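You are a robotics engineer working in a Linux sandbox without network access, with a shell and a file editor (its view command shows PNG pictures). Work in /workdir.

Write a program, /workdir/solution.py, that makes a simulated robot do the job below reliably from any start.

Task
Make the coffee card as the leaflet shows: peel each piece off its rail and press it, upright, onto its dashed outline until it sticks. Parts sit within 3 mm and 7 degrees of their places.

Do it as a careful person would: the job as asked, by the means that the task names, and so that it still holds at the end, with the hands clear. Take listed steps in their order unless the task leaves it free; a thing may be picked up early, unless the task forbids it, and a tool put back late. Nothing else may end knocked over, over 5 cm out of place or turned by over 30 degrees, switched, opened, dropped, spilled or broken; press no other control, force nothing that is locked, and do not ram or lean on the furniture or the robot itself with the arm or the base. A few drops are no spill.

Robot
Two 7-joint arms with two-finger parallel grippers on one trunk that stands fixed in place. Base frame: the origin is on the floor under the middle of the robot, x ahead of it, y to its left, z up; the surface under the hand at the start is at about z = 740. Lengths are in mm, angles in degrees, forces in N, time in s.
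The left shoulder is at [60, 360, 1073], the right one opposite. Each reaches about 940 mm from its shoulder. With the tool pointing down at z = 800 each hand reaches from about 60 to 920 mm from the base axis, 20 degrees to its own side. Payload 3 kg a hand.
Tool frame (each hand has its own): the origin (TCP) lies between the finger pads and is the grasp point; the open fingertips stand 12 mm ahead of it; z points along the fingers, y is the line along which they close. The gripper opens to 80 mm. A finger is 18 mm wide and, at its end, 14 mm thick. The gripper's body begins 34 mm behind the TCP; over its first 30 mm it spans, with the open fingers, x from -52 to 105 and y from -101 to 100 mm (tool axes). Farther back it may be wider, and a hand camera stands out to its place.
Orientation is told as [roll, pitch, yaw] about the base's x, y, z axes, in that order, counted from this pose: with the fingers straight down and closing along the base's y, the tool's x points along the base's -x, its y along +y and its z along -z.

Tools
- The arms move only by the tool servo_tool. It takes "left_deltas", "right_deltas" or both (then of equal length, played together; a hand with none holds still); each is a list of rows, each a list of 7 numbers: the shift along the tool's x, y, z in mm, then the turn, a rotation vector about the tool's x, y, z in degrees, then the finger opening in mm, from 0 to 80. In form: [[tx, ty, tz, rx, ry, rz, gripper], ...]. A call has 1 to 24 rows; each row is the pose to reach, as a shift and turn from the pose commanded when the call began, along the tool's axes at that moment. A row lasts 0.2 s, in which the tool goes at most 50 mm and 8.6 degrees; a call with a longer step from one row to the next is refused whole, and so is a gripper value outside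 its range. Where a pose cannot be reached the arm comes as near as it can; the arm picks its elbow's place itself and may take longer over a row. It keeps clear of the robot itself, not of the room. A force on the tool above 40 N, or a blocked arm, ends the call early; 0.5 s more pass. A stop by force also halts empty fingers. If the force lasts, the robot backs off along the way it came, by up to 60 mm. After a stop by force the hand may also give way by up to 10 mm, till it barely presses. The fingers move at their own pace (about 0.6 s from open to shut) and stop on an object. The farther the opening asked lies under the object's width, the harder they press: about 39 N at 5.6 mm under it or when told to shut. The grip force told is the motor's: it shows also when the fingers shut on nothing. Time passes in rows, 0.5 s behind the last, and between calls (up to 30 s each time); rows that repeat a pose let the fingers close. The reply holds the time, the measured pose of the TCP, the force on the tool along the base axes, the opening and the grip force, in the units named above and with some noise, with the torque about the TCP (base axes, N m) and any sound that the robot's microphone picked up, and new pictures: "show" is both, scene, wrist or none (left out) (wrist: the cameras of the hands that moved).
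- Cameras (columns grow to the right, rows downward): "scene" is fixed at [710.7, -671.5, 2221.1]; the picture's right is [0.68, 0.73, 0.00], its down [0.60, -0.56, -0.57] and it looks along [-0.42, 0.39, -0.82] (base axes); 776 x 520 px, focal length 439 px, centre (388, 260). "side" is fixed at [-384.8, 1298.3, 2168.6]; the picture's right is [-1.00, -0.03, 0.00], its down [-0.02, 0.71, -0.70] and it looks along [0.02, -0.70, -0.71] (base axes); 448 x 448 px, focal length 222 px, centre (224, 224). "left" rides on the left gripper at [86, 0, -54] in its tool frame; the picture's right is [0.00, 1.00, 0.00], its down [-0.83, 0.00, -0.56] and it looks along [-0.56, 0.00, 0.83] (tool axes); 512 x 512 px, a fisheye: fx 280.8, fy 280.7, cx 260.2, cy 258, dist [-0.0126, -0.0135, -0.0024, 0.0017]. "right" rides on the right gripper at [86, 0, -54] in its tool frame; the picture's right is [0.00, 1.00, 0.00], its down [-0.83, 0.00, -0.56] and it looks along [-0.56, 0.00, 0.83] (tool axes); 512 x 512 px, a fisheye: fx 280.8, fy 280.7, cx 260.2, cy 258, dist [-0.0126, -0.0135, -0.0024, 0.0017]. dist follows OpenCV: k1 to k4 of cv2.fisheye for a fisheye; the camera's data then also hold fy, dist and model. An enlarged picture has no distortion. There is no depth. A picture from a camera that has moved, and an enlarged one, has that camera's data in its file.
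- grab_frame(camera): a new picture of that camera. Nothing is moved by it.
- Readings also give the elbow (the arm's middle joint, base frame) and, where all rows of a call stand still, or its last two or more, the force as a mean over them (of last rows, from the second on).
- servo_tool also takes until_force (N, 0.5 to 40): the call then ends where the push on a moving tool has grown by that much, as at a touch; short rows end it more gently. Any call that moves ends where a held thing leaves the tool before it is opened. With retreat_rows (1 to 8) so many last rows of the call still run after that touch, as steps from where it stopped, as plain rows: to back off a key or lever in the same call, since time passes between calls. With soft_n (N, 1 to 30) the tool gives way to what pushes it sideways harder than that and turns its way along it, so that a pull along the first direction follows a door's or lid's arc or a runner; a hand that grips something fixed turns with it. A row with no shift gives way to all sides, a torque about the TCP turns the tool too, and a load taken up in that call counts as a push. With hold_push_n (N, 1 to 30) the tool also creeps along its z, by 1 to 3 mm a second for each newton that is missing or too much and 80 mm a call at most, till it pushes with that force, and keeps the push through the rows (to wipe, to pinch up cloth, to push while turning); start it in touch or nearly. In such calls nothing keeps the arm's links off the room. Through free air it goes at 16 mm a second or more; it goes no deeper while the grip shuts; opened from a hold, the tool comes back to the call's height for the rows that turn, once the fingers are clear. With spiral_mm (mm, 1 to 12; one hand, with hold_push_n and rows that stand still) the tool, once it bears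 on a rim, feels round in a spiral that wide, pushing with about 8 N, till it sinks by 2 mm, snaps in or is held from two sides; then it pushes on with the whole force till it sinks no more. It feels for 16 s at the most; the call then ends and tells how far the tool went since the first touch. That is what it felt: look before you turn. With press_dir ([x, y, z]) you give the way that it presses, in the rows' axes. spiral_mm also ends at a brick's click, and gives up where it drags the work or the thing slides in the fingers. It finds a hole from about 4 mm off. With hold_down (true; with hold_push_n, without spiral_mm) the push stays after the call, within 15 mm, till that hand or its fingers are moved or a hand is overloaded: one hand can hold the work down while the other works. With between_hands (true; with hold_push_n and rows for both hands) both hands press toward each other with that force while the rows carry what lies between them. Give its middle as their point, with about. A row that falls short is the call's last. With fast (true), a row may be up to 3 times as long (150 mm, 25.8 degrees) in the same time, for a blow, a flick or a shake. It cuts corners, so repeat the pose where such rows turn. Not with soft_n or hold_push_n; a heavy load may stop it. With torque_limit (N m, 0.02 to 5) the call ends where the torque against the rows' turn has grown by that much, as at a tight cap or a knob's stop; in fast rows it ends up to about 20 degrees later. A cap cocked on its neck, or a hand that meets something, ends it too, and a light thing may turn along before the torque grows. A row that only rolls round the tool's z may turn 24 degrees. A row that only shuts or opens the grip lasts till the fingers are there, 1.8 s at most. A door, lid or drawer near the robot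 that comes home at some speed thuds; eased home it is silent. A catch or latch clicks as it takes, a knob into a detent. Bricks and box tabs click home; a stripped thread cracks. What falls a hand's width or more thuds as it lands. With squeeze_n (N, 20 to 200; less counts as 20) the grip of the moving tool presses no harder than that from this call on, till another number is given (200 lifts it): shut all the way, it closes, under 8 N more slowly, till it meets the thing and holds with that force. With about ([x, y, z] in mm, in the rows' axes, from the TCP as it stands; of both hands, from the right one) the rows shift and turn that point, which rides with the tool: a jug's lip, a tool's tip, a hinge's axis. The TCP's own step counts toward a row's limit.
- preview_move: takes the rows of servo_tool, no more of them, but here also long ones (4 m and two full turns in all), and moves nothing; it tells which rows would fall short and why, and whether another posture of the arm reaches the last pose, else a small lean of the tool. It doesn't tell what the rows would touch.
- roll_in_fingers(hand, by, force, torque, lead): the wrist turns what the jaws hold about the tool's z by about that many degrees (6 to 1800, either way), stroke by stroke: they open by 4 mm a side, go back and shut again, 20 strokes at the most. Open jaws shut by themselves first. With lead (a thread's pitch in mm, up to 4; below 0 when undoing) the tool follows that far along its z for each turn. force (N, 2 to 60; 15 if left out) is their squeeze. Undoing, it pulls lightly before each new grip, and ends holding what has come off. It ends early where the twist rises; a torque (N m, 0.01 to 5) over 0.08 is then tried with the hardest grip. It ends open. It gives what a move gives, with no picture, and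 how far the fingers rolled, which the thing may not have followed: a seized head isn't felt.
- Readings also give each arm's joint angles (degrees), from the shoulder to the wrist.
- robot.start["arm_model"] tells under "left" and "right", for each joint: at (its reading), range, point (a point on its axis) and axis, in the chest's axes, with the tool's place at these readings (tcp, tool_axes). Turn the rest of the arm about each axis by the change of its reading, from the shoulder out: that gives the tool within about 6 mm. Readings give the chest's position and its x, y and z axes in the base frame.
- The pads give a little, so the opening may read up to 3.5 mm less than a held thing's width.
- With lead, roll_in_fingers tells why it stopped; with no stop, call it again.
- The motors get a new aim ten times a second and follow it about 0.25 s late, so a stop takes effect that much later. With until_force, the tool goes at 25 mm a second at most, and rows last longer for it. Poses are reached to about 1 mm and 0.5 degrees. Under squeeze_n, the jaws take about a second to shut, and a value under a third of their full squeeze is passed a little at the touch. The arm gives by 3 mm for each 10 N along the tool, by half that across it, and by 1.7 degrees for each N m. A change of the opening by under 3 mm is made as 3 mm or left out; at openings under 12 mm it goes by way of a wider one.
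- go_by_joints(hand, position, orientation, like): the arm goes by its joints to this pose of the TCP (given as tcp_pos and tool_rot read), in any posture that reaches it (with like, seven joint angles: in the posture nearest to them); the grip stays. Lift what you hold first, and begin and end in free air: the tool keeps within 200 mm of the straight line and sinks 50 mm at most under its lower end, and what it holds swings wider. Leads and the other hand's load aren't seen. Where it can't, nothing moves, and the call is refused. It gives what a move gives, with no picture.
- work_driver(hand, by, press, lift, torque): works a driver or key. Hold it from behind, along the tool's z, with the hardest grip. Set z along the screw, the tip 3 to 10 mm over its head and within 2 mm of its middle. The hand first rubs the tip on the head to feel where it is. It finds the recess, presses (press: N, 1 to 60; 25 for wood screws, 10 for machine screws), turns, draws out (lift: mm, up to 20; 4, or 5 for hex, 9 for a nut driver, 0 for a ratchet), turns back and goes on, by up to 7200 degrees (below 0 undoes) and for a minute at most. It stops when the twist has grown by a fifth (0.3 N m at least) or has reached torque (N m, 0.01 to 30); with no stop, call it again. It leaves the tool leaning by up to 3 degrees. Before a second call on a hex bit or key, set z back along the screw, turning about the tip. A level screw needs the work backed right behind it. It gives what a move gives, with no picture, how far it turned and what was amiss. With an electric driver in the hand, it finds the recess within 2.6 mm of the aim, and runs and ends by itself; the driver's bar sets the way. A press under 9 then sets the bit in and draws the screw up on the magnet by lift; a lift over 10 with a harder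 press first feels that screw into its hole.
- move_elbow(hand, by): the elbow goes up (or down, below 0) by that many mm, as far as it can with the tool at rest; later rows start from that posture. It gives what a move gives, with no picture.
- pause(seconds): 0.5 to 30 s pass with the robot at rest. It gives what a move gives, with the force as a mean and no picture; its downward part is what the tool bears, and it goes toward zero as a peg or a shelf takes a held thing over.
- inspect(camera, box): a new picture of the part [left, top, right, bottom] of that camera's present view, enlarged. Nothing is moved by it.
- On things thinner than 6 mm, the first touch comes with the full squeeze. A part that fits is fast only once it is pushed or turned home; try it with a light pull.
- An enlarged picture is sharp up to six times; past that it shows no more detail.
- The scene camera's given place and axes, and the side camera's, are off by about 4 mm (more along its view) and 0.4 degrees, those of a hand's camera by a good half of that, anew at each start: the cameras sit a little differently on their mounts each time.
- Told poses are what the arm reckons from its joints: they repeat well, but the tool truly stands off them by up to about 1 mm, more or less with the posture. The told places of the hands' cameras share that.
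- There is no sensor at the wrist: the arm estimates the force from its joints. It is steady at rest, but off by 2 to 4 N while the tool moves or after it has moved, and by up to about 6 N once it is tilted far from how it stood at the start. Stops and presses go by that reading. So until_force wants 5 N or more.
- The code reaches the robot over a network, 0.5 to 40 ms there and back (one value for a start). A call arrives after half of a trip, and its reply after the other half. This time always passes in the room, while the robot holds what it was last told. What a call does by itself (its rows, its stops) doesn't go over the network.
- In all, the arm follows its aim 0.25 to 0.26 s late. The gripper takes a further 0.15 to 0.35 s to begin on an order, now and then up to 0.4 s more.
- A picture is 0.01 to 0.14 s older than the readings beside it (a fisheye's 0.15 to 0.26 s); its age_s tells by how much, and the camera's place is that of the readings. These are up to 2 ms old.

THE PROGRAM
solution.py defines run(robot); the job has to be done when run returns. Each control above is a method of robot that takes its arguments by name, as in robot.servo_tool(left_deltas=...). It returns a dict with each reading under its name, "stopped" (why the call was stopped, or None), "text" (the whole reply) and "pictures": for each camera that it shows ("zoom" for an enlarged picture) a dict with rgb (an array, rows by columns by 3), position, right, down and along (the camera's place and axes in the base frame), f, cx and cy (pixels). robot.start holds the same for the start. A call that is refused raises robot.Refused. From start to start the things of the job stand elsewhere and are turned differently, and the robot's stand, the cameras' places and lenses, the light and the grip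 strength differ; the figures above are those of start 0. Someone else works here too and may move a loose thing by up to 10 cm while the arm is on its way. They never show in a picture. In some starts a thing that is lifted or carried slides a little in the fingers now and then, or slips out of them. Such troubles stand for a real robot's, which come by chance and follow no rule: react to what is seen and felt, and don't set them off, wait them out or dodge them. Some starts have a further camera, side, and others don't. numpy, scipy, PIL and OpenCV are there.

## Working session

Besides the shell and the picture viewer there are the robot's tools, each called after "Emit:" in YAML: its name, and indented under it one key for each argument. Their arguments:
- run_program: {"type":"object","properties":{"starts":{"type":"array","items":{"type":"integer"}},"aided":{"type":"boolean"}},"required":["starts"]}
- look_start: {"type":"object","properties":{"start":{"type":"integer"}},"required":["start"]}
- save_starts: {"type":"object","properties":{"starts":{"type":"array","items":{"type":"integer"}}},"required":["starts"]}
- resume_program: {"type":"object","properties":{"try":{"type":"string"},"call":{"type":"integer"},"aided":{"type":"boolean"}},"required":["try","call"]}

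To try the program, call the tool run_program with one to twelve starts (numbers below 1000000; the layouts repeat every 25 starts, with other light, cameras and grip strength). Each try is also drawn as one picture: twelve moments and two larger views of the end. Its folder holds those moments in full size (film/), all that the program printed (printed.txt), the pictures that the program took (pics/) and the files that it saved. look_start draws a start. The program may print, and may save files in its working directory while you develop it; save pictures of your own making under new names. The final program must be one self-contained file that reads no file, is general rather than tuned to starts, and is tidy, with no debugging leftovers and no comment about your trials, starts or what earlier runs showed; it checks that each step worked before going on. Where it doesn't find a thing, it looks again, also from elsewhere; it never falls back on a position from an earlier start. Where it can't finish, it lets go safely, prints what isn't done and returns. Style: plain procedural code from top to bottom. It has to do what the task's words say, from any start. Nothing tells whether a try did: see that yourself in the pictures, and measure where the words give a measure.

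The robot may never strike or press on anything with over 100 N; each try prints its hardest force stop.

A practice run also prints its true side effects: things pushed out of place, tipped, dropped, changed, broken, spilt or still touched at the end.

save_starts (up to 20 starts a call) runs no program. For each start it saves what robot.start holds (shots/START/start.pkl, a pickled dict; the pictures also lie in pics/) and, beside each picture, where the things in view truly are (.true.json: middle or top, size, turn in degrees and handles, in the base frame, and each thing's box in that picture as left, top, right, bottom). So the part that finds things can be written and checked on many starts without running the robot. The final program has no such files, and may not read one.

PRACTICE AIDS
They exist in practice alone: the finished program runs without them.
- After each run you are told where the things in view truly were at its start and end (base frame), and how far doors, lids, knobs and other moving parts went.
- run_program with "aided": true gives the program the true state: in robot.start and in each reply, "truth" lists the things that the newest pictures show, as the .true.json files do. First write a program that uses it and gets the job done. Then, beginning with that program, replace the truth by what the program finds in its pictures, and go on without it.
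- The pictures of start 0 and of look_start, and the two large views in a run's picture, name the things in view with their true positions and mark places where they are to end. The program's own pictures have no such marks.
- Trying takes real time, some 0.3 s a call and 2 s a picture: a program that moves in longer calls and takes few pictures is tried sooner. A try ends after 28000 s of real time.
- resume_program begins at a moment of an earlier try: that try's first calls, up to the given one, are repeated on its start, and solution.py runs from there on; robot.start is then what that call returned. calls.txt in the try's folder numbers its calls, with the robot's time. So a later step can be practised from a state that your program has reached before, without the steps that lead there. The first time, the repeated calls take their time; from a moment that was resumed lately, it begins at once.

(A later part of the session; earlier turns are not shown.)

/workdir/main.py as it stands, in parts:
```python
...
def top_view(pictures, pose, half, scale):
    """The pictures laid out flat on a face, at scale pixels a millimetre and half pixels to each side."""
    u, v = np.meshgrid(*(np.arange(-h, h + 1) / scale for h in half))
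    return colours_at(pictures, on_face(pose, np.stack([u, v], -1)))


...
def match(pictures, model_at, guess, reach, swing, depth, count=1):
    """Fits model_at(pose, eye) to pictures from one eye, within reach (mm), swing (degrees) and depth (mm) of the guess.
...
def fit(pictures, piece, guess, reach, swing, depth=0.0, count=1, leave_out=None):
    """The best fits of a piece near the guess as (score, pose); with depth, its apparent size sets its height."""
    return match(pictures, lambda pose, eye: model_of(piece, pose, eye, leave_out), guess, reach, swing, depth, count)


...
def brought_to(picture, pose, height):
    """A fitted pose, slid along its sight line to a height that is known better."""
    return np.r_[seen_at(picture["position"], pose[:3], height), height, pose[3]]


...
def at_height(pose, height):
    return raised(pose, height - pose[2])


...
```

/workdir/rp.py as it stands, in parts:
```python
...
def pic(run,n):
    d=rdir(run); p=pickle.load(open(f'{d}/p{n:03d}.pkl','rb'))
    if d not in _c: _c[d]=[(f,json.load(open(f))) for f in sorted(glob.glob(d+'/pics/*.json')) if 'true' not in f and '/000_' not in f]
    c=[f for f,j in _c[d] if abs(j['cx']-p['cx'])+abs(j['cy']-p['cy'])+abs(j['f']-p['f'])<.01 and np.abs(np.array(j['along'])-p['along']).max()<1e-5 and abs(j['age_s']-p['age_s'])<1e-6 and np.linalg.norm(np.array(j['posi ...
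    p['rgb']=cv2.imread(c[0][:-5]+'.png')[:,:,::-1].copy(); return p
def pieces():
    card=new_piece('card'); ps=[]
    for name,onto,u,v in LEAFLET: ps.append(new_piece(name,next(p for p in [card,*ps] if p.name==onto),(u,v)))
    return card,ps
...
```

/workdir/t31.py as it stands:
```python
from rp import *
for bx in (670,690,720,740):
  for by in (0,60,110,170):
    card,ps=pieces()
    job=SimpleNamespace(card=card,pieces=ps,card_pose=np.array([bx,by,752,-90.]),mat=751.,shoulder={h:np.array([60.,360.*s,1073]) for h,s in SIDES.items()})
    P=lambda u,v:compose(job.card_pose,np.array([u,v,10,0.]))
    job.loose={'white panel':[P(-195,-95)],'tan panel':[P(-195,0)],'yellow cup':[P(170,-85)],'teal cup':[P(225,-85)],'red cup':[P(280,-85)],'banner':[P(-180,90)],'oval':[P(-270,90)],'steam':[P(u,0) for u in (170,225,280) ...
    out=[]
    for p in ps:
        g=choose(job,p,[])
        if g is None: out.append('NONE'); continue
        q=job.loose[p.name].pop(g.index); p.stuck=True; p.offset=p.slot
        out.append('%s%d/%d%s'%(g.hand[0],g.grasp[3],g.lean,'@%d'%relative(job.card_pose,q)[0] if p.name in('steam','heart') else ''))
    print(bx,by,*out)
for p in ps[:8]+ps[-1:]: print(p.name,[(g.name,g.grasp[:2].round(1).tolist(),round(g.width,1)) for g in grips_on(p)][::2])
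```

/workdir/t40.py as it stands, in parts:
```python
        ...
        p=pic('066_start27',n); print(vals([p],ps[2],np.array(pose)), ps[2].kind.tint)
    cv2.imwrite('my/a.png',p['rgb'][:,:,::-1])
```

```bash
cd /workdir; grep -n -A22 "choose =>" runs/083_start32/log.txt | cut -c1-190 | sed -n '1,75p'; grep -v "^ *[0-9.]* *    *[lr] " runs/083_start32/log.txt | grep -i "fit heart" | head -5 | cut -c1-200
```

```text
18: 937.6   choose => 
19-heart l/90/15-
20- 944.7          l 12 [817.9, -10.9, 784.5, -5.5] err [1.5, -0.2, 0.5, 0.1] F [-0.1, -0.8, 0.2] gap 19.2 0.1  
21- 944.7   pick_up ...
22- 944.7     fit heart pic 9 [0.62] [824.44, -14.33, 754.74, -95.44] dz -4.26 guess [822.37, -11.22, 759.0, -95.55] t 0.1
23- 944.7     fit heart pic 9 [0.31] [828.72, -14.06, 753.0, -100.53] dz -6.0 guess [822.37, -11.22, 759.0, -95.55] t 0.1
24- 944.7     fit heart pic 9 [0.23] [819.91, -12.55, 758.59, -111.76] dz -0.41 guess [822.37, -11.22, 759.0, -95.55] t 0.1
25- 944.7     fit heart pic 9 [0.36] [817.35, -14.51, 760.63, -69.39] dz 1.63 guess [822.37, -11.22, 759.0, -95.55] t 0.1
26- 944.7     fit heart pic 9 [0.27] [823.3, -13.15, 758.65, -107.9] dz -0.35 guess [822.37, -11.22, 759.0, -95.55] t 0.1
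27- 944.7     fit heart pic 9 [0.34] [826.81, -13.28, 755.2, -110.04] dz -3.8 guess [822.37, -11.22, 759.0, -95.55] t 0.1
28- 944.7     fit heart pic 9 [0.23] [823.34, -14.79, 758.52, -90.82] dz -0.48 guess [822.37, -11.22, 759.0, -95.55] t 0.1
29- 944.7     fit heart pic 9 [0.5] [823.73, -13.14, 756.17, -109.62] dz -2.83 guess [822.37, -11.22, 759.0, -95.55] t 0.1
30- 944.7     fit heart pic 9 [0.41] [827.63, -15.84, 753.17, -82.13] dz -5.83 guess [822.37, -11.22, 759.0, -95.55] t 0.1
31- 944.7     fit heart pic 9 [0.41] [820.57, -13.16, 757.13, -107.02] dz -1.87 guess [822.37, -11.22, 759.0, -95.55] t 0.1
32- 944.7     fit heart pic 9 [0.24] [815.27, -12.27, 763.01, -109.43] dz 4.01 guess [822.37, -11.22, 759.0, -95.55] t 0.1
33- 944.7     fit heart pic 9 [0.61] [820.83, -13.87, 757.37, -94.98] dz -1.63 guess [822.37, -11.22, 759.0, -95.55] t 0.1
34- 944.7     fit heart pic 9 [0.41] [822.76, -13.97, 757.17, -97.06] dz -1.83 guess [822.37, -11.22, 759.0, -95.55] t 0.1
35- 944.7     fit heart pic 9 [0.52] [825.24, -13.9, 754.5, -103.63] dz -4.5 guess [822.37, -11.22, 759.0, -95.55] t 0.1
36- 944.7     fit heart pic 9 [0.54] [825.07, -14.63, 754.13, -90.19] dz -4.87 guess [822.37, -11.22, 759.0, -95.55] t 0.1
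37- 944.7     fit heart pic 9 [0.33] [830.09, -14.51, 750.6, -90.76] dz -8.4 guess [822.37, -11.22, 759.0, -95.55] t 0.1
38- 944.7     fit heart pic 9 [0.63] [823.11, -14.11, 755.71, -97.05] dz -3.29 guess [822.37, -11.22, 759.0, -95.55] t 0.1
39- 944.7     fit heart pic 9 [0.51] [822.17, -13.44, 756.96, -103.14] dz -2.04 guess [822.37, -11.22, 759.0, -95.55] t 0.1
40- 944.7     fit heart pic 9 [0.61] [824.34, -14.35, 754.81, -94.03] dz -4.19 guess [822.37, -11.22, 759.0, -95.55] t 0.1
--
63: 960.8   choose => 
64-heart l/90/15-
65- 967.6          l 12 [816.9, -10.0, 784.2, -6.0] err [0.6, 0.2, 0.2, 0.1] F [-0.4, -0.6, -0.1] gap 19.2 0.1  
66- 967.6   pick_up ...
67- 967.6     fit heart pic 17 [0.6] [824.63, -14.15, 755.33, -95.37] dz -3.67 guess [822.27, -10.81, 759.0, -96.05] t 0.1
68- 967.6     fit heart pic 17 [0.31] [828.57, -13.93, 753.9, -100.36] dz -5.1 guess [822.27, -10.81, 759.0, -96.05] t 0.1
69- 967.6     fit heart pic 17 [0.25] [820.92, -12.97, 757.34, -113.06] dz -1.66 guess [822.27, -10.81, 759.0, -96.05] t 0.1
70- 967.6     fit heart pic 17 [0.34] [822.83, -13.67, 758.82, -109.57] dz -0.18 guess [822.27, -10.81, 759.0, -96.05] t 0.1
71- 967.6     fit heart pic 17 [0.25] [823.5, -13.03, 759.09, -106.04] dz 0.09 guess [822.27, -10.81, 759.0, -96.05] t 0.1
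72- 967.6     fit heart pic 17 [0.32] [821.08, -13.59, 760.19, -92.6] dz 1.19 guess [822.27, -10.81, 759.0, -96.05] t 0.1
73- 967.6     fit heart pic 17 [0.24] [823.81, -14.46, 758.82, -94.57] dz -0.18 guess [822.27, -10.81, 759.0, -96.05] t 0.1
74- 967.6     fit heart pic 17 [0.47] [823.94, -12.97, 756.72, -109.49] dz -2.28 guess [822.27, -10.81, 759.0, -96.05] t 0.1
75- 967.6     fit heart pic 17 [0.39] [828.62, -15.97, 753.33, -81.23] dz -5.67 guess [822.27, -10.81, 759.0, -96.05] t 0.1
76- 967.6     fit heart pic 17 [0.4] [819.44, -12.64, 758.5, -106.6] dz -0.5 guess [822.27, -10.81, 759.0, -96.05] t 0.1
77- 967.6     fit heart pic 17 [0.24] [814.36, -11.84, 764.17, -110.21] dz 5.17 guess [822.27, -10.81, 759.0, -96.05] t 0.1
78- 967.6     fit heart pic 17 [0.58] [820.63, -13.57, 758.16, -94.98] dz -0.84 guess [822.27, -10.81, 759.0, -96.05] t 0.1
79- 967.6     fit heart pic 17 [0.39] [823.47, -13.81, 757.42, -98.1] dz -1.58 guess [822.27, -10.81, 759.0, -96.05] t 0.1
80- 967.6     fit heart pic 17 [0.48] [825.73, -13.76, 754.92, -103.8] dz -4.08 guess [822.27, -10.81, 759.0, -96.05] t 0.1
81- 967.6     fit heart pic 17 [0.51] [824.72, -14.42, 755.08, -89.51] dz -3.92 guess [822.27, -10.81, 759.0, -96.05] t 0.1
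82- 967.6     fit heart pic 17 [0.26] [815.42, -12.35, 762.23, -94.76] dz 3.23 guess [822.27, -10.81, 759.0, -96.05] t 0.1
83- 967.6     fit heart pic 17 [0.6] [823.27, -13.91, 756.31, -96.99] dz -2.69 guess [822.27, -10.81, 759.0, -96.05] t 0.1
84- 967.6     fit heart pic 17 [0.47] [822.12, -13.14, 757.68, -103.82] dz -1.32 guess [822.27, -10.81, 759.0, -96.05] t 0.1
85- 967.6     fit heart pic 17 [0.59] [824.21, -14.13, 755.61, -94.07] dz -3.39 guess [822.27, -10.81, 759.0, -96.05] t 0.1
--
109: 984.9   choose => 
110-heart l/45/15-
111- 991.6          l 13 [820.3, -3.5, 784.1, -51.6] err [0.7, 0.2, 0.1, 0.2] F [0.7, -0.9, 0.0] gap 19.2 0.1  
112- 991.6   pick_up ...
113- 991.6     fit heart pic 25 [0.94] [824.8, -13.18, 754.89, -95.69] dz -4.11 guess [822.18, -9.31, 759.0, -96.75] t 0.1
114- 992.7          l 2 [820.9, -5.7, 767.3, -50.7] err [0.7, -0.7, 0.3, 0.0] F [1.0, -0.7, 1.2] gap 19.2 0.2  
115- 993.6          l 2 [821.0, -4.7, 761.8, -50.7] err [0.6, 0.5, 0.6, 0.0] F [0.8, -0.3, 0.0] gap 19.2 0.1  
116- 995.0          l 14 [821.3, -4.6, 761.4, -50.7] err [0.8, 0.5, 16.4, 0.0] F [0.7, -0.6, 0.2] gap 19.2 0.2 stopped in row 4 (left hand): TOUCH 
117- 996.1          l 3 [815.7, 0.8, 761.8, -50.7] err [0.3, -0.6, 0.2, 0.0] F [0.4, -0.7, 0.1] gap 19.2 0.1  
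118- 997.4          l 2 [815.7, 0.8, 761.9, -50.7] err [0.3, -0.6, 0.3, 0.0] F [0.4, -0.8, 0.2] gap 14.3 0.1  
119- 998.5          l 2 [815.7, 0.7, 762.0, -50.7] err [0.3, -0.7, 0.4, 0.0] F [0.3, -0.8, 0.3] gap 10.4 0.1  
120- 998.5   pick_up => None mat 751.0 PICKFAIL
121- 999.8          l 2 [815.7, 0.7, 761.9, -50.7] err [0.3, -0.7, 0.3, 0.0] F [0.3, -0.8, 0.4] gap 18.2 0.1  
122-1001.4          l 5 [816.2, 1.5, 783.8, -50.7] err [0.7, 0.2, -0.2, 0.0] F [-0.5, -0.8, 0.7] gap 18.2 0.1  
123-1001.4   survey ...
124-1004.3          l 12 [707.3, 159.6, 1060.4, 0.3] err [-1.4, -0.2, -0.6, 0.3] F [0.4, 0.8, 0.3] gap 18.2 0.1  
125-1006.1          l 6 [706.4, 279.7, 1060.0, 0.3] err [-0.9, 0.1, -0.4, 0.0] F [0.4, -1.1, 0.6] gap 18.2 0.1  
126-1006.1     fit card pic 32 [0.79, 0.44] [729.44, 160.95, 752.37, -89.64] dz 0.37 guess [728.76, 159.62, 752.0, -89.5] t 1.5
127-1006.1     fit heart pic 32 [0.93, 0.81, 0.8, 0.79, 0.68, 0.66, 0.42, 0.4, 0.31] [820.87, -6.25, 765.12, -95.7] dz 3.12 guess [728.76, 159.62, 762.0, -89.5] t 2.1
128-1006.1   survey => True S [728.76, 159.62, 751.0, -89.5] {'heart': 3}
129-1006.1   choose ...
130:1006.1   choose => 
131-heart l/90/15-
132-1013.3          l 14 [817.1, -8.2, 784.2, -5.4] err [0.5, -0.0, 0.2, 0.3] F [0.0, -0.1, 0.2] gap 18.2 0.1  
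133-1013.3   pick_up ...
134-1013.3     fit heart pic 33 [0.6] [824.29, -13.99, 754.99, -95.53] dz -4.01 guess [822.58, -8.75, 759.0, -95.7] t 0.1
135-1013.3     fit heart pic 33 [0.32] [827.6, -13.71, 753.97, -100.68] dz -5.03 guess [822.58, -8.75, 759.0, -95.7] t 0.1
 937.6     fit heart pic 8 [0.84, 0.83, 0.82, 0.78, 0.73, 0.69, 0.31, 0.29, 0.27] [820.5, -9.56, 765.5, -95.55] dz 3.5 guess [729.26, 159.87, 762.0, -89.54] t 2.0
 944.7     fit heart pic 9 [0.62] [824.44, -14.33, 754.74, -95.44] dz -4.26 guess [822.37, -11.22, 759.0, -95.55] t 0.1
 944.7     fit heart pic 9 [0.31] [828.72, -14.06, 753.0, -100.53] dz -6.0 guess [822.37, -11.22, 759.0, -95.55] t 0.1
 944.7     fit heart pic 9 [0.23] [819.91, -12.55, 758.59, -111.76] dz -0.41 guess [822.37, -11.22, 759.0, -95.55] t 0.1
 944.7     fit heart pic 9 [0.36] [817.35, -14.51, 760.63, -69.39] dz 1.63 guess [822.37, -11.22, 759.0, -95.55] t 0.1
```

```bash
cd /workdir; cat > t42.py <<'E'
from rp import *
ps=[pic('083',n) for n in range(2,8)]
card,pcs=pieces()
s,c=fit(ps,card,np.array([730,160,752,-90.]),40,3,depth=6,count=2)[0]; print(s,c)
c=brought_to(ps[0],c,752)
v,sh=top_view(ps,at_height(c,759),(680,320),2); v=np.ascontiguousarray(v.clip(0,255).astype('uint8')[::-1])
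for u in range(-300,301,50): cv2.line(v,(680+2*u,0),(680+2*u,12),(255,255,0)); cv2.putText(v,str(u),(670+2*u,24),0,.4,(255,255,0))
for w in range(-150,151,25): cv2.line(v,(0,320-2*w),(12,320-2*w),(255,255,0)); cv2.putText(v,str(w),(14,324-2*w),0,.4,(255,255,0))
cv2.imwrite('my/a.png',v[:,:,::-1])
g=v.astype(float); m=((g[...,0]>110)&(np.abs(g[...,0]-g[...,1])<25)).astype('uint8')
n,l,st,_=cv2.connectedComponentsWithStats(m)
for x,y,w,h,a in st[1:]:
    if 800<a<15000: print('u',(x-680)/2,(x+w-680)/2,'v',(320-y-h)/2,(320-y)/2)
E
python3 t42.py
```

```text
0.5463887124935434 [729.6  160.17 750.55 -89.59]
u -304.5 -144.0 v 84.0 93.5
u 144.0 306.5 v 74.5 88.5
u -93.5 -72.0 v 45.5 67.5
u 72.5 95.5 v 45.0 68.0
u -83.5 -53.0 v 0.0 37.5
u 16.0 37.0 v 0.0 38.0
u 52.5 74.0 v 0.0 36.0
u 144.5 306.5 v -4.5 4.5
u -94.5 -71.0 v -71.5 -49.0
u 144.5 306.5 v -89.5 -80.5
u -299.5 -148.0 v -107.5 -82.5
```

View /workdir/my/a.png

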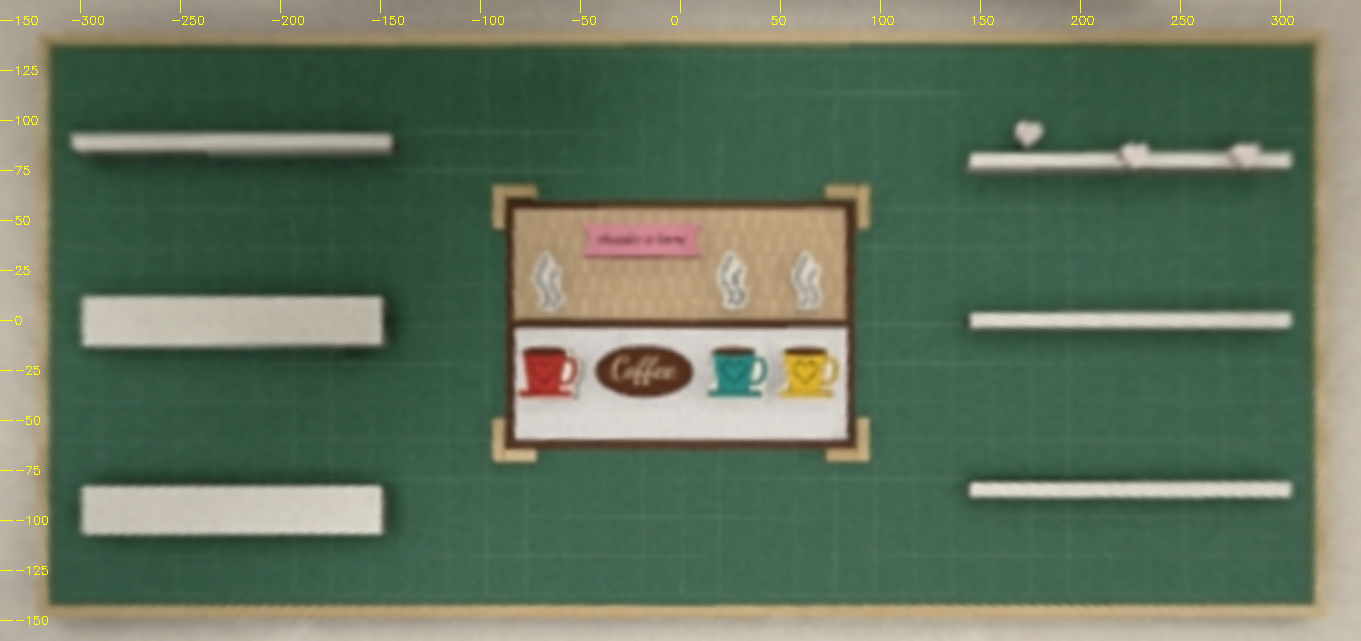

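```bash
cd /workdir; sed -i 's/^    r = _fit(pictures, piece, \*a, \*\*k)\n    L/&/' src/devtail.py; sh build.sh devtail; python3 t31.py | head -16 | cut -c1-190; ls -d runs/*start7 runs/*start32; for d in runs/*start7 runs/*start32; do [ -f $d/sum.txt ] && (echo $d; grep heart $d/sum.txt); done | tail -30
```

```text
670 0 l0/0 l0/0 r-180/0 r-180/0 r-180/0 l0/0 l0/0 r90/0@170 r90/0@225 r90/0@280 r-180/0@170 r-180/0@225 r-180/0@280
670 60 l0/0 l0/0 r-180/0 r-180/0 r-180/0 l0/0 l0/0 l90/0@170 r90/0@225 r90/0@280 r-180/0@170 r-180/0@225 r-180/0@280
670 110 l0/0 l0/0 l0/0 l0/0 l0/0 l0/0 l0/0 l90/0@170 r90/0@225 r90/0@280 r-180/0@170 r-180/0@225 r-180/0@280
670 170 l0/0 l0/0 l0/0 l0/0 l0/0 l0/0 l0/0 l90/0@170 l90/0@225 l90/0@280 l0/0@170 r-180/0@225 r-180/0@280
690 0 l0/0 l0/0 r-180/0 r-180/0 r-180/0 l0/0 l0/0 r90/0@170 r90/0@225 r90/0@280 r-180/0@170 r-180/0@225 r-180/0@280
690 60 l0/0 l0/0 r-180/0 r-180/0 r-180/0 l0/0 l0/0 l90/0@170 r90/0@225 r90/0@280 r-180/0@170 r-180/0@225 r-180/0@280
690 110 l0/0 l0/0 l0/0 l0/0 l0/0 l0/0 l0/0 l90/0@170 r90/0@225 r90/0@280 r-180/10@170 r-180/0@225 r-180/0@280
690 170 l0/0 l0/0 l0/0 l0/0 l0/0 l0/0 l0/0 l90/0@170 l90/0@225 l90/0@280 l0/5@170 r-180/0@225 r-180/0@280
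720 0 l0/0 l0/0 r-180/0 r-180/0 r-180/0 l0/0 l0/0 r90/5@170 r90/0@225 r90/0@280 r-180/0@170 r-180/0@225 r-180/0@280
720 60 l0/0 l0/0 r-180/0 r-180/0 r-180/5 l0/0 l0/0 l90/10@170 r90/0@225 r90/0@280 r-180/5@170 r-180/0@225 r-180/0@280
720 110 l0/0 l0/0 l0/0 l0/0 l0/0 l0/0 l0/0 l90/0@170 r90/10@225 r90/0@280 r90/15@170 r-180/0@225 r-180/0@280
720 170 l0/0 l0/0 l0/0 l0/0 l0/0 l0/0 l0/0 l90/0@170 l90/0@225 l90/10@280 l90/15@170 r-180/10@225 r-180/0@280
740 0 l0/0 l0/5 r-180/0 r-180/0 r-180/0 l0/5 l0/0 r90/15@170 r90/0@225 r90/0@280 r-180/0@170 r-180/0@225 r-180/0@280
740 60 l0/0 l0/0 r-180/0 r-180/0 r-180/15 l0/0 l0/0 l90/15@170 r90/5@225 r90/0@280 r-180/15@170 r-180/0@225 r-180/0@280
740 110 l0/0 l0/0 l0/0 l0/0 l0/5 l0/0 l0/0 l90/5@170 r90/15@225 r90/10@280 r135/15@170 r-180/0@280 r-180/0@225
740 170 l0/0 l0/0 l0/0 l0/0 l0/0 l0/0 l0/0 l90/0@170 l90/5@225 l90/15@280 l90/15@170 r90/15@225 r-180/5@280
runs/019_start7
runs/021_start7
runs/066_start32
runs/082_start32
runs/083_start32
runs/019_start7
heart l/90/15 -0.1,-2.4,7.5 
heart l/0/0 0.2,0.1,-1.2 P 0.1,0.1,-1.3 
heart r/90/10 -0.9,1.3,0.1 P -0.9,1.3,0.0 
heart r/90/5 -1.4,-2.8,0.0 
heart l/0/0 0.2,0.8,-0.1 P 0.2,0.8,-0.2
runs/021_start7
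heart l/90/15 SLID(0.2,-1.4,10) -0.3,-0.4,1.2 P -0.3,-0.4,1.2 
heart r/180/10 -0.7,-0.2,0.3 P -0.6,-0.3,0.2 
heart r/90/5 -0.2,0.3,0.5 P -0.1,0.2,0.7 -0.8,-0.2,0.8 -0.1,0.5,-0.0 0.3,0.6,-0.0 -0.0,-0.0,-0.0
runs/066_start32
heart l/90/15 SLID(0.0,-0.7,12) -0.0,-1.7,0.5 P -0.0,-1.7,0.8 
heart r/90/10 -0.1,0.3,-0.3 P -0.0,0.3,-0.2 
heart r/90/5 -0.0,0.2,-0.9 P -0.0,0.2,-0.9 -1.1,0.7,-0.1 -1.1,-0.2,-0.2 -0.3,-0.1,-0.2 -0.2,-0.2,0.4 1.0,-0.1,0.3 0.9,-0.1,-0.0 -0.9,-0.3,-0.2 1.4,0.4,0.2 0.5,-0.6,0.3 0.2,-0.2,1.2 -0.0,-1.7,1.5 -0.1,0.3,0.4 -0.0,0.3,-0.2 S -0.1,0.5,-0.2 -1.1,-0.5,-0.2 -0.2,-0.0,-0.3 -0.0,-0.2,0.3 1.0,0.1,0.2 0.8,-0.0,-0.0 -0.9,-0.2,-0.3 0.1,0.5,0.1 0.5,-0.7,0.4 0.2,-0.2,1.2 -0.0,-1.7,1.6 -0.1,0.3,0.4 -0.0,0.2,-0.0
runs/083_start32
heart l/90/15- PICKFAIL S 
heart l/90/15- PICKFAIL S 
heart l/45/15- PICKFAIL S 
heart l/90/15- PICKFAIL S 
heart l/90/15- PICKFAIL S 
heart l/90/15- PICKFAIL S
```

Emit:
run_program:
  starts: [32]

```text
start 32: the program ran to its end; ended at 1051 s after 927 calls; force stops 1, the hardest at 40 N; side effects: none; picture: runs/084_start32/film.png
truly, at the start (base frame, mm): tan ribbed panel middle [730.0, 385.0, 760.0], turned -90.0 degrees; white lower panel middle [635.0, 385.0, 760.0], turned -90.0 degrees; red cup cutout middle [645.0, -65.0, 761.0], turned -90.0 degrees; steam cutout middle [730.0, -65.0, 761.0], turned -90.0 degrees; teal cup cutout middle [645.0, -120.0, 761.0], turned -90.0 degrees; steam cutout middle [730.0, -120.0, 761.0], turned -90.0 degrees; yellow cup cutout middle [645.0, -10.0, 761.0], turned -90.0 degrees; steam cutout middle [730.0, -10.0, 761.0], turned -90.0 degrees; oval coffee label middle [820.0, 430.0, 761.0], turned -90.0 degrees; pink greeting banner middle [820.0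, 340.0, 761.0], turned -90.0 degrees; large brown card middle [730.0, 160.0, 751.0], turned -90.0 degrees; green project board middle [730.0, 160.0, 749.0], turned -90.0 degrees
truly, at the end (base frame, mm): tan ribbed panel middle [759.0, 161.0, 753.0], turned -90.0 degrees; white lower panel middle [699.0, 161.0, 753.0], turned -90.0 degrees; red cup cutout middle [705.0, 227.0, 755.0], turned -90.0 degrees; steam cutout middle [750.0, 134.0, 755.0], turned -90.0 degrees; small heart cutout middle [810.0, -64.0, 761.0], turned -90.0 degrees; teal cup cutout middle [704.0, 134.0, 755.0], turned -90.0 degrees; steam cutout middle [752.0, 96.0, 755.0], turned -88.0 degrees; small heart cutout middle [810.0, -119.0, 761.0], turned -90.0 degrees; yellow cup cutout middle [705.0, 96.0, 755.0], turned -90.0 degrees; steam cutout middle [751.0, 227.0, 755.0], turned -90.0 degrees; small heart cutout middle [873.0, 30.0, 752.0], turned 71.0 degrees; oval coffee label middle [705.0, 179.0, 755.0], turned -91.0 degrees; pink greeting banner middle [771.0, 180.0, 755.0], turned -90.0 degrees; stamped yellow t-shirt middle [582.0, -780.0, 742.0], its own corners (two of the hem, then the upper outer ends) [[350.0, -613.0, 742.0], [350.0, -946.0, 742.0], [696.0, -1032.0, 743.0], [696.0, -527.0, 743.0]], the middle of its top edge [784.0, -780.0, 742.0], 100% lying open
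Not done: the heart isn't stuck on the red cup.
Not done: the heart isn't stuck on the teal cup.
Not done: the heart isn't stuck on the yellow cup.
S PICKFAIL S PICKFAIL S PICKFAIL S PICKFAIL S heart NONE S heart NONE S heart NONE S heart NONE S heart NONE S heart NONE S heart NONE S heart NONE S heart NONE S heart NONE S heart NONE S heart NONE S heart NONE S heart NONE S heart NONE S
```

```bash
cd /workdir; cat runs/084_start32/sum.txt | cut -c1-150 | head -22; n=$(grep -n "^heart" runs/084_start32/log.txt | head -1 | cut -d: -f1); sed -n "$n,\$p" runs/084_start32/log.txt | awk '/fit heart pic/{k=$5; if(k==last){held=$0; next}; last=k} {if(held!=""){print held; held=""}; print}' | cut -c1-180 | head -90
```

```text
S 
white panel l/0/0 -0.3,0.5,-0.0 P -0.3,0.6,-0.1 
tan panel l/0/0 0.4,-0.0,-0.0 P 0.5,-0.0,-0.1 
yellow cup l/0/0 0.1,0.1,0.2 P 0.2,0.1,0.1 
teal cup l/0/0 -0.3,-0.3,0.2 P -0.3,-0.3,0.2 
red cup l/0/0 0.1,0.4,-0.3 P -0.1,0.3,-0.3 
banner l/0/0 -0.2,-0.0,0.0 P -0.3,0.0,0.0 
oval l/0/0 0.4,0.3,-0.5 P 0.4,0.3,-0.6 
steam l/90/0 0.0,0.5,0.1 P -0.0,0.4,-0.1 
steam l/90/0 0.1,-0.4,0.1 P -0.1,-0.4,0.0 
steam l/90/15 PICKFAIL S 
steam l/90/15 PICKFAIL S 
steam l/90/10- PICKFAIL S 
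steam l/90/15+ -0.3,0.3,0.5 P -0.2,0.5,1.2 
heart l/90/15 PICKFAIL S 
heart NONE S 
heart NONE S 
heart NONE S 
heart NONE S 
heart NONE S 
heart NONE S 
heart NONE S 
heart l/90/15
 945.5          l 7 [810.9, -8.8, 784.8, 0.3] err [0.0, -0.1, -0.4, 0.2] F [1.1, -0.7, 0.6] gap 19.0 0.0  
 945.5   pick_up ...
 945.5     fit heart pic 82 [0.8] [807.77, -8.13, 762.98, -89.97] dz 2.76 guess [810.93, -8.72, 760.22, -89.85] t 0.1
 946.5          l 2 [807.5, -7.8, 772.7, 0.3] err [0.1, 0.3, -0.5, 0.3] F [1.6, -1.3, 0.6] gap 19.0 0.0  
 947.5          l 2 [807.4, -8.0, 767.5, 0.3] err [-0.0, 0.1, 0.1, 0.3] F [0.9, -1.0, 0.3] gap 19.0 0.0  
 950.0          l 18 [806.9, -8.2, 759.1, 0.3] err [-0.5, -0.2, 12.9, 0.3] F [0.9, -0.6, 1.7] gap 19.0 0.1 stopped in row 10 (left hand): TOUCH 
 950.9          l 1 [810.8, -7.7, 760.2, 0.3] err [0.4, 0.5, 0.9, 0.3] F [1.1, -1.2, 3.5] gap 19.0 0.1  
 952.3          l 2 [810.7, -8.1, 760.2, 0.3] err [0.3, 0.0, 0.9, 0.2] F [1.2, -2.7, 4.4] gap 14.8 0.1  
 953.5          l 2 [810.5, -7.8, 760.1, 0.3] err [0.1, 0.4, 0.8, 0.3] F [0.7, -1.4, 2.0] gap 9.6 1.3 stopped in row 2 (left hand): the force on the tool passed its limit at 40 N (
 953.5   pick_up => None mat 752.22 PICKFAIL
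 954.5          l 2 [810.4, -7.8, 760.1, 0.4] err [0.0, 0.4, 0.8, 0.4] F [0.4, -1.9, 1.9] gap 19.8 0.1  
 956.2          l 6 [810.5, -7.9, 785.5, 0.4] err [0.0, 0.2, 0.3, 0.4] F [-1.1, -0.3, 1.7] gap 19.8 0.0  
 956.2   survey ...
 959.1          l 12 [709.3, 158.6, 1063.6, 0.3] err [-0.0, -1.3, 1.4, 0.3] F [0.2, -1.1, -0.1] gap 19.8 0.0  
 959.1     fit card pic 89 [0.87, 0.45] [728.52, 160.65, 752.81, -89.66] dz -0.4 guess [728.39, 159.52, 753.22, -89.76] t 1.2
 959.1     fit heart pic 89 [0.86, 0.83, 0.82, 0.77, 0.74, 0.69, 0.3, 0.29, 0.25] [864.97, 34.3, 765.94, -109.12] dz 2.72 guess [728.39, 159.52, 763.22, -89.76] t 1.7
 959.1   survey => True S [728.39, 159.52, 752.22, -89.76] {'heart': 3}
 959.1   choose ...
 959.1   choose => 
heart NONE
 959.1   survey ...
 963.8          l 4 [708.3, 158.9, 1062.3, 0.3] err [-0.1, -0.6, 0.1, 0.3] F [-0.3, -1.8, -0.7] gap 19.8 0.1  
 965.4          l 5 [708.1, 218.9, 1062.9, 0.3] err [-0.2, 0.0, 0.6, 0.0] F [0.0, -1.2, 1.3] gap 19.8 0.0  
 965.4     fit card pic 96 [0.86, 0.47] [728.74, 161.09, 753.05, -89.61] dz -0.17 guess [728.55, 159.24, 753.22, -90.0] t 1.4
 965.4     fit heart pic 96 [0.84, 0.82, 0.81, 0.78, 0.72, 0.68, 0.43, 0.32, 0.3] [808.86, -60.22, 766.72, -89.59] dz 3.5 guess [728.55, 159.24, 763.22, -90.0] t 1.7
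 965.4   survey => True S [728.55, 159.24, 752.22, -90.0] {'heart': 3}
 965.4   choose ...
 965.4   choose => 
heart NONE
 965.4   survey ...
 970.3          l 5 [708.6, 158.7, 1062.6, 0.3] err [0.1, -0.5, 0.4, 0.3] F [0.2, -0.3, 0.8] gap 19.8 0.1  
 972.1          l 6 [708.2, 278.6, 1063.2, 0.6] err [-0.4, -0.1, 0.6, 0.3] F [-0.9, -1.2, 0.4] gap 19.8 0.0  
 972.1     fit card pic 103 [0.86, 0.46] [728.82, 161.8, 752.88, -89.67] dz -0.34 guess [728.21, 160.43, 753.22, -89.77] t 1.3
 972.1     fit heart pic 103 [0.83, 0.8, 0.79, 0.79, 0.69, 0.68, 0.4, 0.39, 0.29] [864.55, 39.13, 766.72, -108.75] dz 3.5 guess [728.21, 160.43, 763.22, -89.77] t 1.7
 972.1   survey => True S [728.21, 160.43, 752.22, -89.77] {'heart': 3}
 972.1   choose ...
 972.1   choose => 
heart NONE
 972.1   survey ...
 977.1          l 6 [707.9, 160.1, 1062.7, 0.2] err [-0.3, -0.3, 0.5, 0.2] F [1.6, 0.8, 0.8] gap 19.8 0.1  
 977.1     fit card pic 110 [0.87, 0.44] [728.47, 160.73, 753.19, -89.62] dz -0.02 guess [728.44, 159.93, 753.22, -90.0] t 1.3
 977.1     fit heart pic 110 [0.85, 0.85, 0.84, 0.77, 0.72, 0.69, 0.4, 0.3, 0.26] [864.38, 34.53, 766.72, -108.78] dz 3.5 guess [728.44, 159.93, 763.22, -90.0] t 1.9
 977.1   survey => True S [728.44, 159.93, 752.22, -90.0] {'heart': 3}
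 977.1   choose ...
 977.1   choose => 
heart NONE
 977.1   survey ...
 982.0          l 4 [708.8, 159.4, 1062.4, 0.2] err [0.4, -0.5, 0.2, 0.2] F [1.1, 0.6, 0.9] gap 19.8 0.1  
 983.7          l 5 [708.9, 219.3, 1063.2, 0.2] err [0.1, -0.1, 0.8, 0.0] F [1.0, -0.9, 1.1] gap 19.8 0.1  
 983.7     fit card pic 117 [0.87, 0.47] [728.58, 160.9, 752.72, -89.59] dz -0.49 guess [728.84, 159.43, 753.22, -90.0] t 1.3
 983.7     fit heart pic 117 [0.84, 0.83, 0.82, 0.76, 0.71, 0.7, 0.39, 0.35, 0.29] [808.65, -60.07, 766.72, -89.85] dz 3.5 guess [728.84, 159.43, 763.22, -90.0] t 1.7
 983.7   survey => True S [728.84, 159.43, 752.22, -90.0] {'heart': 3}
 983.7   choose ...
 983.7   choose => 
heart NONE
 983.7   survey ...
 988.5          l 5 [709.1, 159.2, 1061.9, 0.2] err [0.3, -0.2, -0.3, 0.2] F [-0.4, 0.0, 1.3] gap 19.8 0.1  
 990.4          l 6 [708.7, 279.3, 1062.0, 0.2] err [-0.4, 0.1, 0.1, 0.0] F [-0.3, 0.4, 0.5] gap 19.8 0.1  
 990.4     fit card pic 124 [0.86, 0.46] [728.77, 161.38, 752.89, -89.7] dz -0.32 guess [728.35, 159.44, 753.22, -89.68] t 1.1
 990.4     fit heart pic 124 [0.84, 0.83, 0.81, 0.8, 0.69, 0.69, 0.45, 0.43, 0.31] [865.86, 37.35, 764.5, -108.91] dz 1.28 guess [728.35, 159.44, 763.22, -89.68] t 1.4
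 990.4   survey => True S [728.35, 159.44, 752.22, -89.68] {'heart': 3}
 990.4   choose ...
 990.4   choose => 
heart NONE
 990.4   survey ...
 994.9          l 6 [708.9, 159.5, 1062.0, 0.2] err [0.6, 0.1, -0.2, 0.2] F [0.8, 0.3, 1.3] gap 19.8 0.1  
 994.9     fit card pic 131 [0.87, 0.45] [728.55, 160.92, 752.8, -89.65] dz -0.42 guess [728.43, 159.81, 753.22, -89.73] t 1.1
 994.9     fit heart pic 131 [0.85, 0.83, 0.83, 0.78, 0.75, 0.68, 0.38, 0.29, 0.27] [864.34, 34.82, 766.72, -109.9] dz 3.5 guess [728.43, 159.81, 763.22, -89.73] t 1.5
 994.9   survey => True S [728.43, 159.81, 752.22, -89.73] {'heart': 3}
 994.9   choose ...
 994.9   choose => 
heart NONE
 994.9   survey ...
 999.2          l 4 [708.8, 159.5, 1062.1, 0.2] err [0.4, -0.3, -0.1, 0.2] F [0.8, 0.3, 1.4] gap 19.8 0.1  
1000.8          l 5 [708.5, 219.8, 1062.4, 0.2] err [-0.3, 0.3, 0.3, 0.0] F [-0.2, -0.6, 0.9] gap 19.8 0.0  
1000.8     fit card pic 138 [0.86, 0.43] [728.62, 161.09, 753.17, -89.63] dz -0.05 guess [728.45, 159.78, 753.22, -89.73] t 1.1
1000.8     fit heart pic 138 [0.82, 0.81, 0.8, 0.79, 0.73, 0.67, 0.41, 0.37, 0.28] [864.56, 36.72, 766.72, -109.16] dz 3.5 guess [728.45, 159.78, 763.22, -89.73] t 1.6
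1000.8   survey => True S [728.45, 159.78, 752.22, -89.73] {'heart': 3}
1000.8   choose ...
1000.8   choose => 
heart NONE
1000.8   survey ...
1005.3          l 5 [708.6, 160.2, 1062.0, 0.2] err [0.2, 0.4, -0.2, 0.2] F [0.2, -0.1, 0.0] gap 19.8 0.0  
1007.3          l 7 [708.2, 279.7, 1062.2, 0.2] err [-0.4, -0.5, 0.2, 0.0] F [0.5, 0.1, -0.3] gap 19.8 0.1  
1007.3     fit card pic 145 [0.87, 0.47] [728.87, 161.34, 752.77, -89.61] dz -0.45 guess [728.64, 160.23, 753.22, -90.0] t 1.1
1007.3     fit heart pic 145 [0.84, 0.81, 0.81, 0.79, 0.69, 0.67, 0.38, 0.36, 0.28] [864.53, 38.9, 766.72, -108.84] dz 3.5 guess [728.64, 160.23, 763.22, -90.0] t 1.4
1007.3   survey => True S [728.64, 160.23, 752.22, -90.0] {'heart': 3}
1007.3   choose ...
1007.3   choose => 
```

```bash
cd /workdir; n=$(grep -n "^steam l/90/15" runs/084_start32/log.txt | head -1 | cut -d: -f1); m=$(grep -n "^heart" runs/084_start32/log.txt | head -1 | cut -d: -f1); sed -n "$n,${m}p" runs/084_start32/log.txt | awk '/fit .* pic/{k=$5; if(k==last){held=$0; next}; last=k} {if(held!=""){print held; held=""}; print}' | grep -v "survey\|fit card\|choose" | cut -c1-170 | head -64; grep "pick_up =>" runs/084_start32/log.txt | cut -c1-100
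```

```text
steam l/90/15
 802.0          l 10 [730.4, -120.7, 784.0, -0.6] err [-0.4, 0.0, 0.1, -0.1] F [-0.3, -0.3, 1.4] gap 21.1 0.0  
 802.0   pick_up ...
 802.0     fit steam pic 53 [0.95] [729.86, -119.57, 762.08, -89.86] dz 3.18 guess [730.81, -120.68, 758.9, -90.44] t 0.2
 803.1          l 2 [730.0, -119.9, 772.0, 0.0] err [-0.2, -0.3, 0.1, -0.1] F [-0.6, -1.3, 1.8] gap 21.1 0.1  
 804.0          l 2 [730.1, -119.7, 766.7, 0.0] err [-0.0, 0.0, 0.6, -0.1] F [-0.1, -1.3, 0.9] gap 21.1 0.0  
 806.4          l 18 [729.9, -120.2, 760.1, -0.1] err [-0.2, -0.5, 15.2, -0.2] F [-0.5, -0.9, 0.5] gap 21.1 0.0 stopped in row 9 (left hand): TOUCH 
 807.1          l 1 [729.3, -119.3, 760.1, -0.1] err [-0.4, 0.3, -0.2, -0.2] F [-0.8, -1.5, 1.0] gap 21.1 0.0  
 808.0          l 2 [729.3, -119.3, 760.1, -0.1] err [-0.4, 0.3, -0.2, -0.2] F [-0.7, -1.5, 1.0] gap 16.9 0.0  
 809.5          l 2 [729.6, -119.8, 762.0, -0.0] err [-0.1, -0.2, 1.7, -0.1] F [-0.2, -1.2, 1.6] gap 11.2 19.3 stopped in row 2 (left hand): the held thing left the tool 
 809.5   pick_up => None mat 751.21 PICKFAIL
 810.9          l 2 [729.6, -119.8, 761.9, -0.0] err [-0.1, -0.2, 1.6, -0.1] F [-0.5, -1.1, 1.1] gap 21.3 0.0  
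 812.4          l 5 [729.9, -119.7, 786.2, -0.0] err [0.3, -0.2, 2.0, -0.1] F [0.2, -1.2, 1.4] gap 21.3 0.0  
 815.5          l 13 [710.1, 158.5, 1062.6, -0.3] err [1.4, -0.5, 1.4, -0.3] F [-0.4, -0.2, 1.6] gap 21.3 0.1  
 816.8          l 4 [708.4, 158.6, 1061.3, 0.2] err [-0.3, -0.4, 0.1, 0.2] F [0.1, 0.1, 1.5] gap 21.3 0.1  
 816.8     fit steam pic 60 [0.97, 0.95, 0.94, 0.46, 0.35, 0.35, 0.34, 0.31, 0.27] [749.66, 134.3, 758.71, -89.86] dz -3.5 guess [728.72, 160.05, 762.21, -89.77] t 1.6
steam l/90/15
 824.5          l 13 [732.2, -119.2, 783.5, -11.0] err [0.1, 0.6, -0.7, 0.1] F [-0.1, -1.2, -0.2] gap 21.3 0.1  
 824.5   pick_up ...
 824.5     fit steam pic 61 [0.94] [731.54, -119.27, 761.6, -100.63] dz 2.4 guess [732.13, -119.84, 759.21, -101.07] t 0.2
 825.4          l 1 [731.0, -118.4, 771.9, -10.5] err [0.4, 0.7, -0.3, 0.2] F [-1.1, -0.8, 0.9] gap 21.3 0.0  
 826.4          l 2 [730.9, -118.2, 766.5, -10.5] err [0.2, 0.7, 0.1, 0.2] F [-0.7, -1.1, 1.7] gap 21.3 0.0  
 828.8          l 18 [730.8, -118.3, 761.4, -10.4] err [0.0, 0.5, 16.2, 0.2] F [0.2, -1.1, 0.5] gap 21.3 0.1 stopped in row 9 (left hand): TOUCH 
 829.5          l 1 [728.5, -119.5, 761.4, -10.5] err [-0.2, -0.8, -0.2, 0.2] F [0.5, -0.8, 0.5] gap 21.3 0.1  
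 830.4          l 2 [728.5, -119.5, 761.5, -10.5] err [-0.2, -0.8, -0.1, 0.2] F [0.5, -0.8, 0.5] gap 17.4 0.0  
 831.8          l 2 [728.5, -119.5, 761.6, -10.5] err [-0.2, -0.8, 0.0, 0.2] F [0.5, -0.8, 0.8] gap 13.3 0.0  
 831.8   pick_up => None mat 752.51 PICKFAIL
 832.9          l 2 [728.5, -119.5, 761.6, -10.5] err [-0.2, -0.8, 0.0, 0.2] F [0.5, -0.8, 0.5] gap 21.3 0.0  
 834.5          l 5 [728.7, -119.2, 785.6, -10.5] err [0.1, -0.3, 0.1, 0.2] F [-0.4, 0.5, 0.2] gap 21.3 0.0  
 837.6          l 13 [708.6, 160.1, 1062.2, -0.1] err [-0.2, 0.1, -0.3, -0.1] F [0.4, -0.6, 0.9] gap 21.3 0.1  
 839.2          l 5 [708.8, 219.9, 1062.1, -0.1] err [0.2, -0.2, -0.1, 0.0] F [-0.1, 0.1, 0.8] gap 21.3 0.1  
 839.2     fit steam pic 68 [0.97, 0.94, 0.93, 0.45, 0.39, 0.38, 0.33, 0.32, 0.31] [749.72, 227.28, 760.01, -90.01] dz -3.5 guess [728.47, 160.69, 763.51, -89.77] t 1.4
steam l/90/10-
 846.7          l 14 [726.1, -116.5, 785.0, -15.1] err [-0.2, 0.2, -0.5, 0.2] F [1.1, -1.5, 0.8] gap 21.3 0.0  
 846.7   pick_up ...
 846.7     fit steam pic 69 [0.94] [731.88, -118.89, 761.45, -104.91] dz 0.95 guess [732.1, -118.26, 760.51, -105.28] t 0.2
 847.8          l 2 [724.0, -116.9, 774.2, -15.1] err [0.6, -0.3, 0.7, -0.1] F [0.5, -0.7, 2.0] gap 21.3 0.2  
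 848.8          l 2 [723.0, -117.0, 766.8, -15.1] err [-0.6, -0.4, -0.2, -0.1] F [1.7, -0.8, 2.2] gap 21.3 0.1  
 851.4          l 18 [723.3, -116.8, 759.5, -15.0] err [-0.1, -0.0, 13.0, -0.1] F [0.7, -0.5, 1.6] gap 21.3 0.1 stopped in row 10 (left hand): TOUCH 
 852.1          l 1 [725.4, -117.1, 760.1, -14.9] err [-0.1, 0.2, 0.4, -0.0] F [0.3, -0.7, 1.9] gap 21.3 0.0  
 853.5          l 2 [725.4, -117.0, 760.0, -14.9] err [-0.1, 0.3, 0.3, -0.0] F [0.2, -0.6, 1.7] gap 17.4 0.1  
 854.9          l 2 [725.4, -117.0, 760.0, -14.9] err [-0.1, 0.3, 0.3, -0.0] F [0.2, -0.6, 1.8] gap 13.3 0.1  
 854.9   pick_up => None mat 750.87 PICKFAIL
 856.0          l 2 [725.4, -117.0, 760.1, -14.9] err [-0.1, 0.3, 0.4, -0.0] F [0.3, -0.8, 1.9] gap 21.3 0.0  
 857.7          l 6 [725.6, -117.0, 783.7, -14.9] err [0.1, 0.2, -0.2, -0.0] F [-0.2, 0.5, 0.1] gap 21.3 0.1  
 860.9          l 13 [708.2, 160.5, 1061.2, 0.0] err [-0.3, -0.1, 0.3, 0.0] F [0.1, 0.4, 0.2] gap 21.3 0.1  
 862.7          l 6 [707.9, 280.6, 1061.4, 0.0] err [-0.3, 0.1, 0.2, 0.0] F [0.5, -0.5, 1.5] gap 21.3 0.1  
 862.7     fit steam pic 76 [0.97, 0.92, 0.9, 0.45, 0.41, 0.36, 0.33, 0.28, 0.27] [752.22, 227.3, 753.53, -89.51] dz -8.35 guess [729.35, 159.92, 761.87, -90.0] t 2.0
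steam l/90/15+
 873.0          l 16 [740.1, -121.8, 783.4, -24.1] err [0.1, 0.2, -0.5, 0.2] F [0.4, -1.0, 0.2] gap 21.3 0.0  
 873.0   pick_up ...
 873.0     fit steam pic 77 [0.96] [733.51, -118.91, 761.76, -113.68] dz 2.89 guess [734.39, -119.96, 758.87, -114.35] t 0.2
 874.0          l 1 [739.1, -121.2, 772.1, -23.7] err [0.1, -0.3, 0.3, 0.0] F [0.6, 0.7, 1.4] gap 21.3 0.2  
 874.9          l 2 [739.9, -120.3, 766.1, -23.6] err [0.8, 0.7, 0.1, 0.1] F [-0.9, -0.3, 1.1] gap 21.3 0.0  
 877.0          l 18 [739.4, -121.0, 761.1, -23.7] err [0.2, -0.2, 16.2, 0.0] F [-1.1, -1.1, 0.9] gap 21.3 0.0 stopped in row 8 (left hand): TOUCH 
 877.7          l 1 [737.2, -120.3, 761.3, -23.6] err [-0.1, -0.2, 0.0, 0.1] F [-0.1, -0.7, 1.0] gap 21.3 0.1  
 878.8          l 2 [737.2, -120.4, 761.4, -23.6] err [-0.1, -0.3, 0.1, 0.1] F [0.0, -0.4, 1.1] gap 16.4 0.0  
 880.2          l 2 [737.2, -120.4, 761.4, -23.6] err [-0.1, -0.3, 0.1, 0.1] F [-0.1, -0.4, 0.9] gap 13.5 18.8  
 881.2          l 2 [736.9, -120.2, 763.4, -23.6] err [-0.3, -0.1, -0.8, 0.1] F [-0.4, -0.9, 0.2] gap 13.5 18.8  
 882.3          l 3 [737.0, -120.1, 785.3, -23.6] err [-0.1, 0.0, 0.1, 0.1] F [1.2, -0.3, -0.7] gap 13.5 19.3  
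 882.3   pick_up => [-6.01, -0.03, 1.79, -90.06] mat 752.22 
 882.3   line_up ...
 885.2          l 12 [757.0, 97.7, 783.2, 0.6] err [-0.1, 0.1, 0.2, 0.2] F [-0.1, -0.9, 0.6] gap 13.5 18.9  
 885.2     fit steam pic 78 [0.53] [749.96, 97.55, 785.01, -90.42] dz 0.0 guess [751.0, 97.64, 785.01, -89.46] t 0.1
  45.5   pick_up => [-0.25, -0.14, 2.5, 0.1] mat 750.8 
 179.9   pick_up => [-0.12, 0.07, 2.7, 0.1] mat 750.9 
 315.3   pick_up => [-0.26, 0.14, 3.7, -0.03] mat 751.0 
 387.5   pick_up => [0.31, -0.36, 3.7, -0.09] mat 750.8 
 458.9   pick_up => [-0.47, -0.48, 3.6, 0.01] mat 750.7 
 530.2   pick_up => [-0.0, -0.09, 3.7, -0.2] mat 750.8 
 600.8   pick_up => [0.3, 0.12, 3.9, -0.27] mat 750.9 
 671.6   pick_up => [-0.13, -0.29, 3.0, -90.1] mat 751.0 
 740.8   pick_up => [0.14, 0.2, 3.0, -89.68] mat 750.9 
 809.5   pick_up => None mat 751.21 PICKFAIL
 831.8   pick_up => None mat 752.51 PICKFAIL
 854.9   pick_up => None mat 750.87 PICKFAIL
 882.3   pick_up => [-6.01, -0.03, 1.79, -90.06] mat 752.22 
 953.5   pick_up => None mat 752.22 PICKFAIL
```

```bash
cd /workdir; cat > t43.py <<'E'
import glob,re,collections
c=collections.defaultdict(lambda:[0,0,0,0])
for f in sorted(glob.glob('runs/*/sum.txt')):
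    n=int(f.split('/')[1][:3])
    if n<20 or n in range(67,84): continue
    seen=set()
    for l in open(f):
        m=re.match(r'(\w+)( \w+)? ([lr])/(-?\d+)/(\d+)(\S*) (.*)',l)
        if not m: continue
        name='cup' if m[2]==' cup' else m[1]
        k=(name,abs(int(m[4]))%180,int(m[5])); r=m[7]
        c[k][0]+=1; c[k][1]+=r.startswith('PICKFAIL'); c[k][2]+='SLID' in r; c[k][3]+='LINEFAIL' in r
for k in sorted(c): print(k,c[k])
E
python3 t43.py
```

```text
('banner', 0, 0) [33, 0, 0, 1]
('cup', 0, 0) [113, 8, 1, 1]
('heart', 0, 0) [85, 0, 3, 0]
('heart', 0, 5) [6, 0, 0, 0]
('heart', 0, 10) [5, 0, 0, 0]
('heart', 90, 5) [2, 0, 0, 0]
('heart', 90, 10) [1, 0, 0, 0]
('heart', 90, 15) [3, 1, 2, 0]
('oval', 0, 0) [36, 0, 0, 0]
('steam', 90, 0) [85, 0, 6, 0]
('steam', 90, 5) [2, 0, 1, 0]
('steam', 90, 10) [7, 1, 1, 0]
('steam', 90, 15) [5, 2, 0, 0]
('tan', 0, 0) [46, 9, 0, 1]
('white', 0, 0) [57, 8, 0, 0]
```

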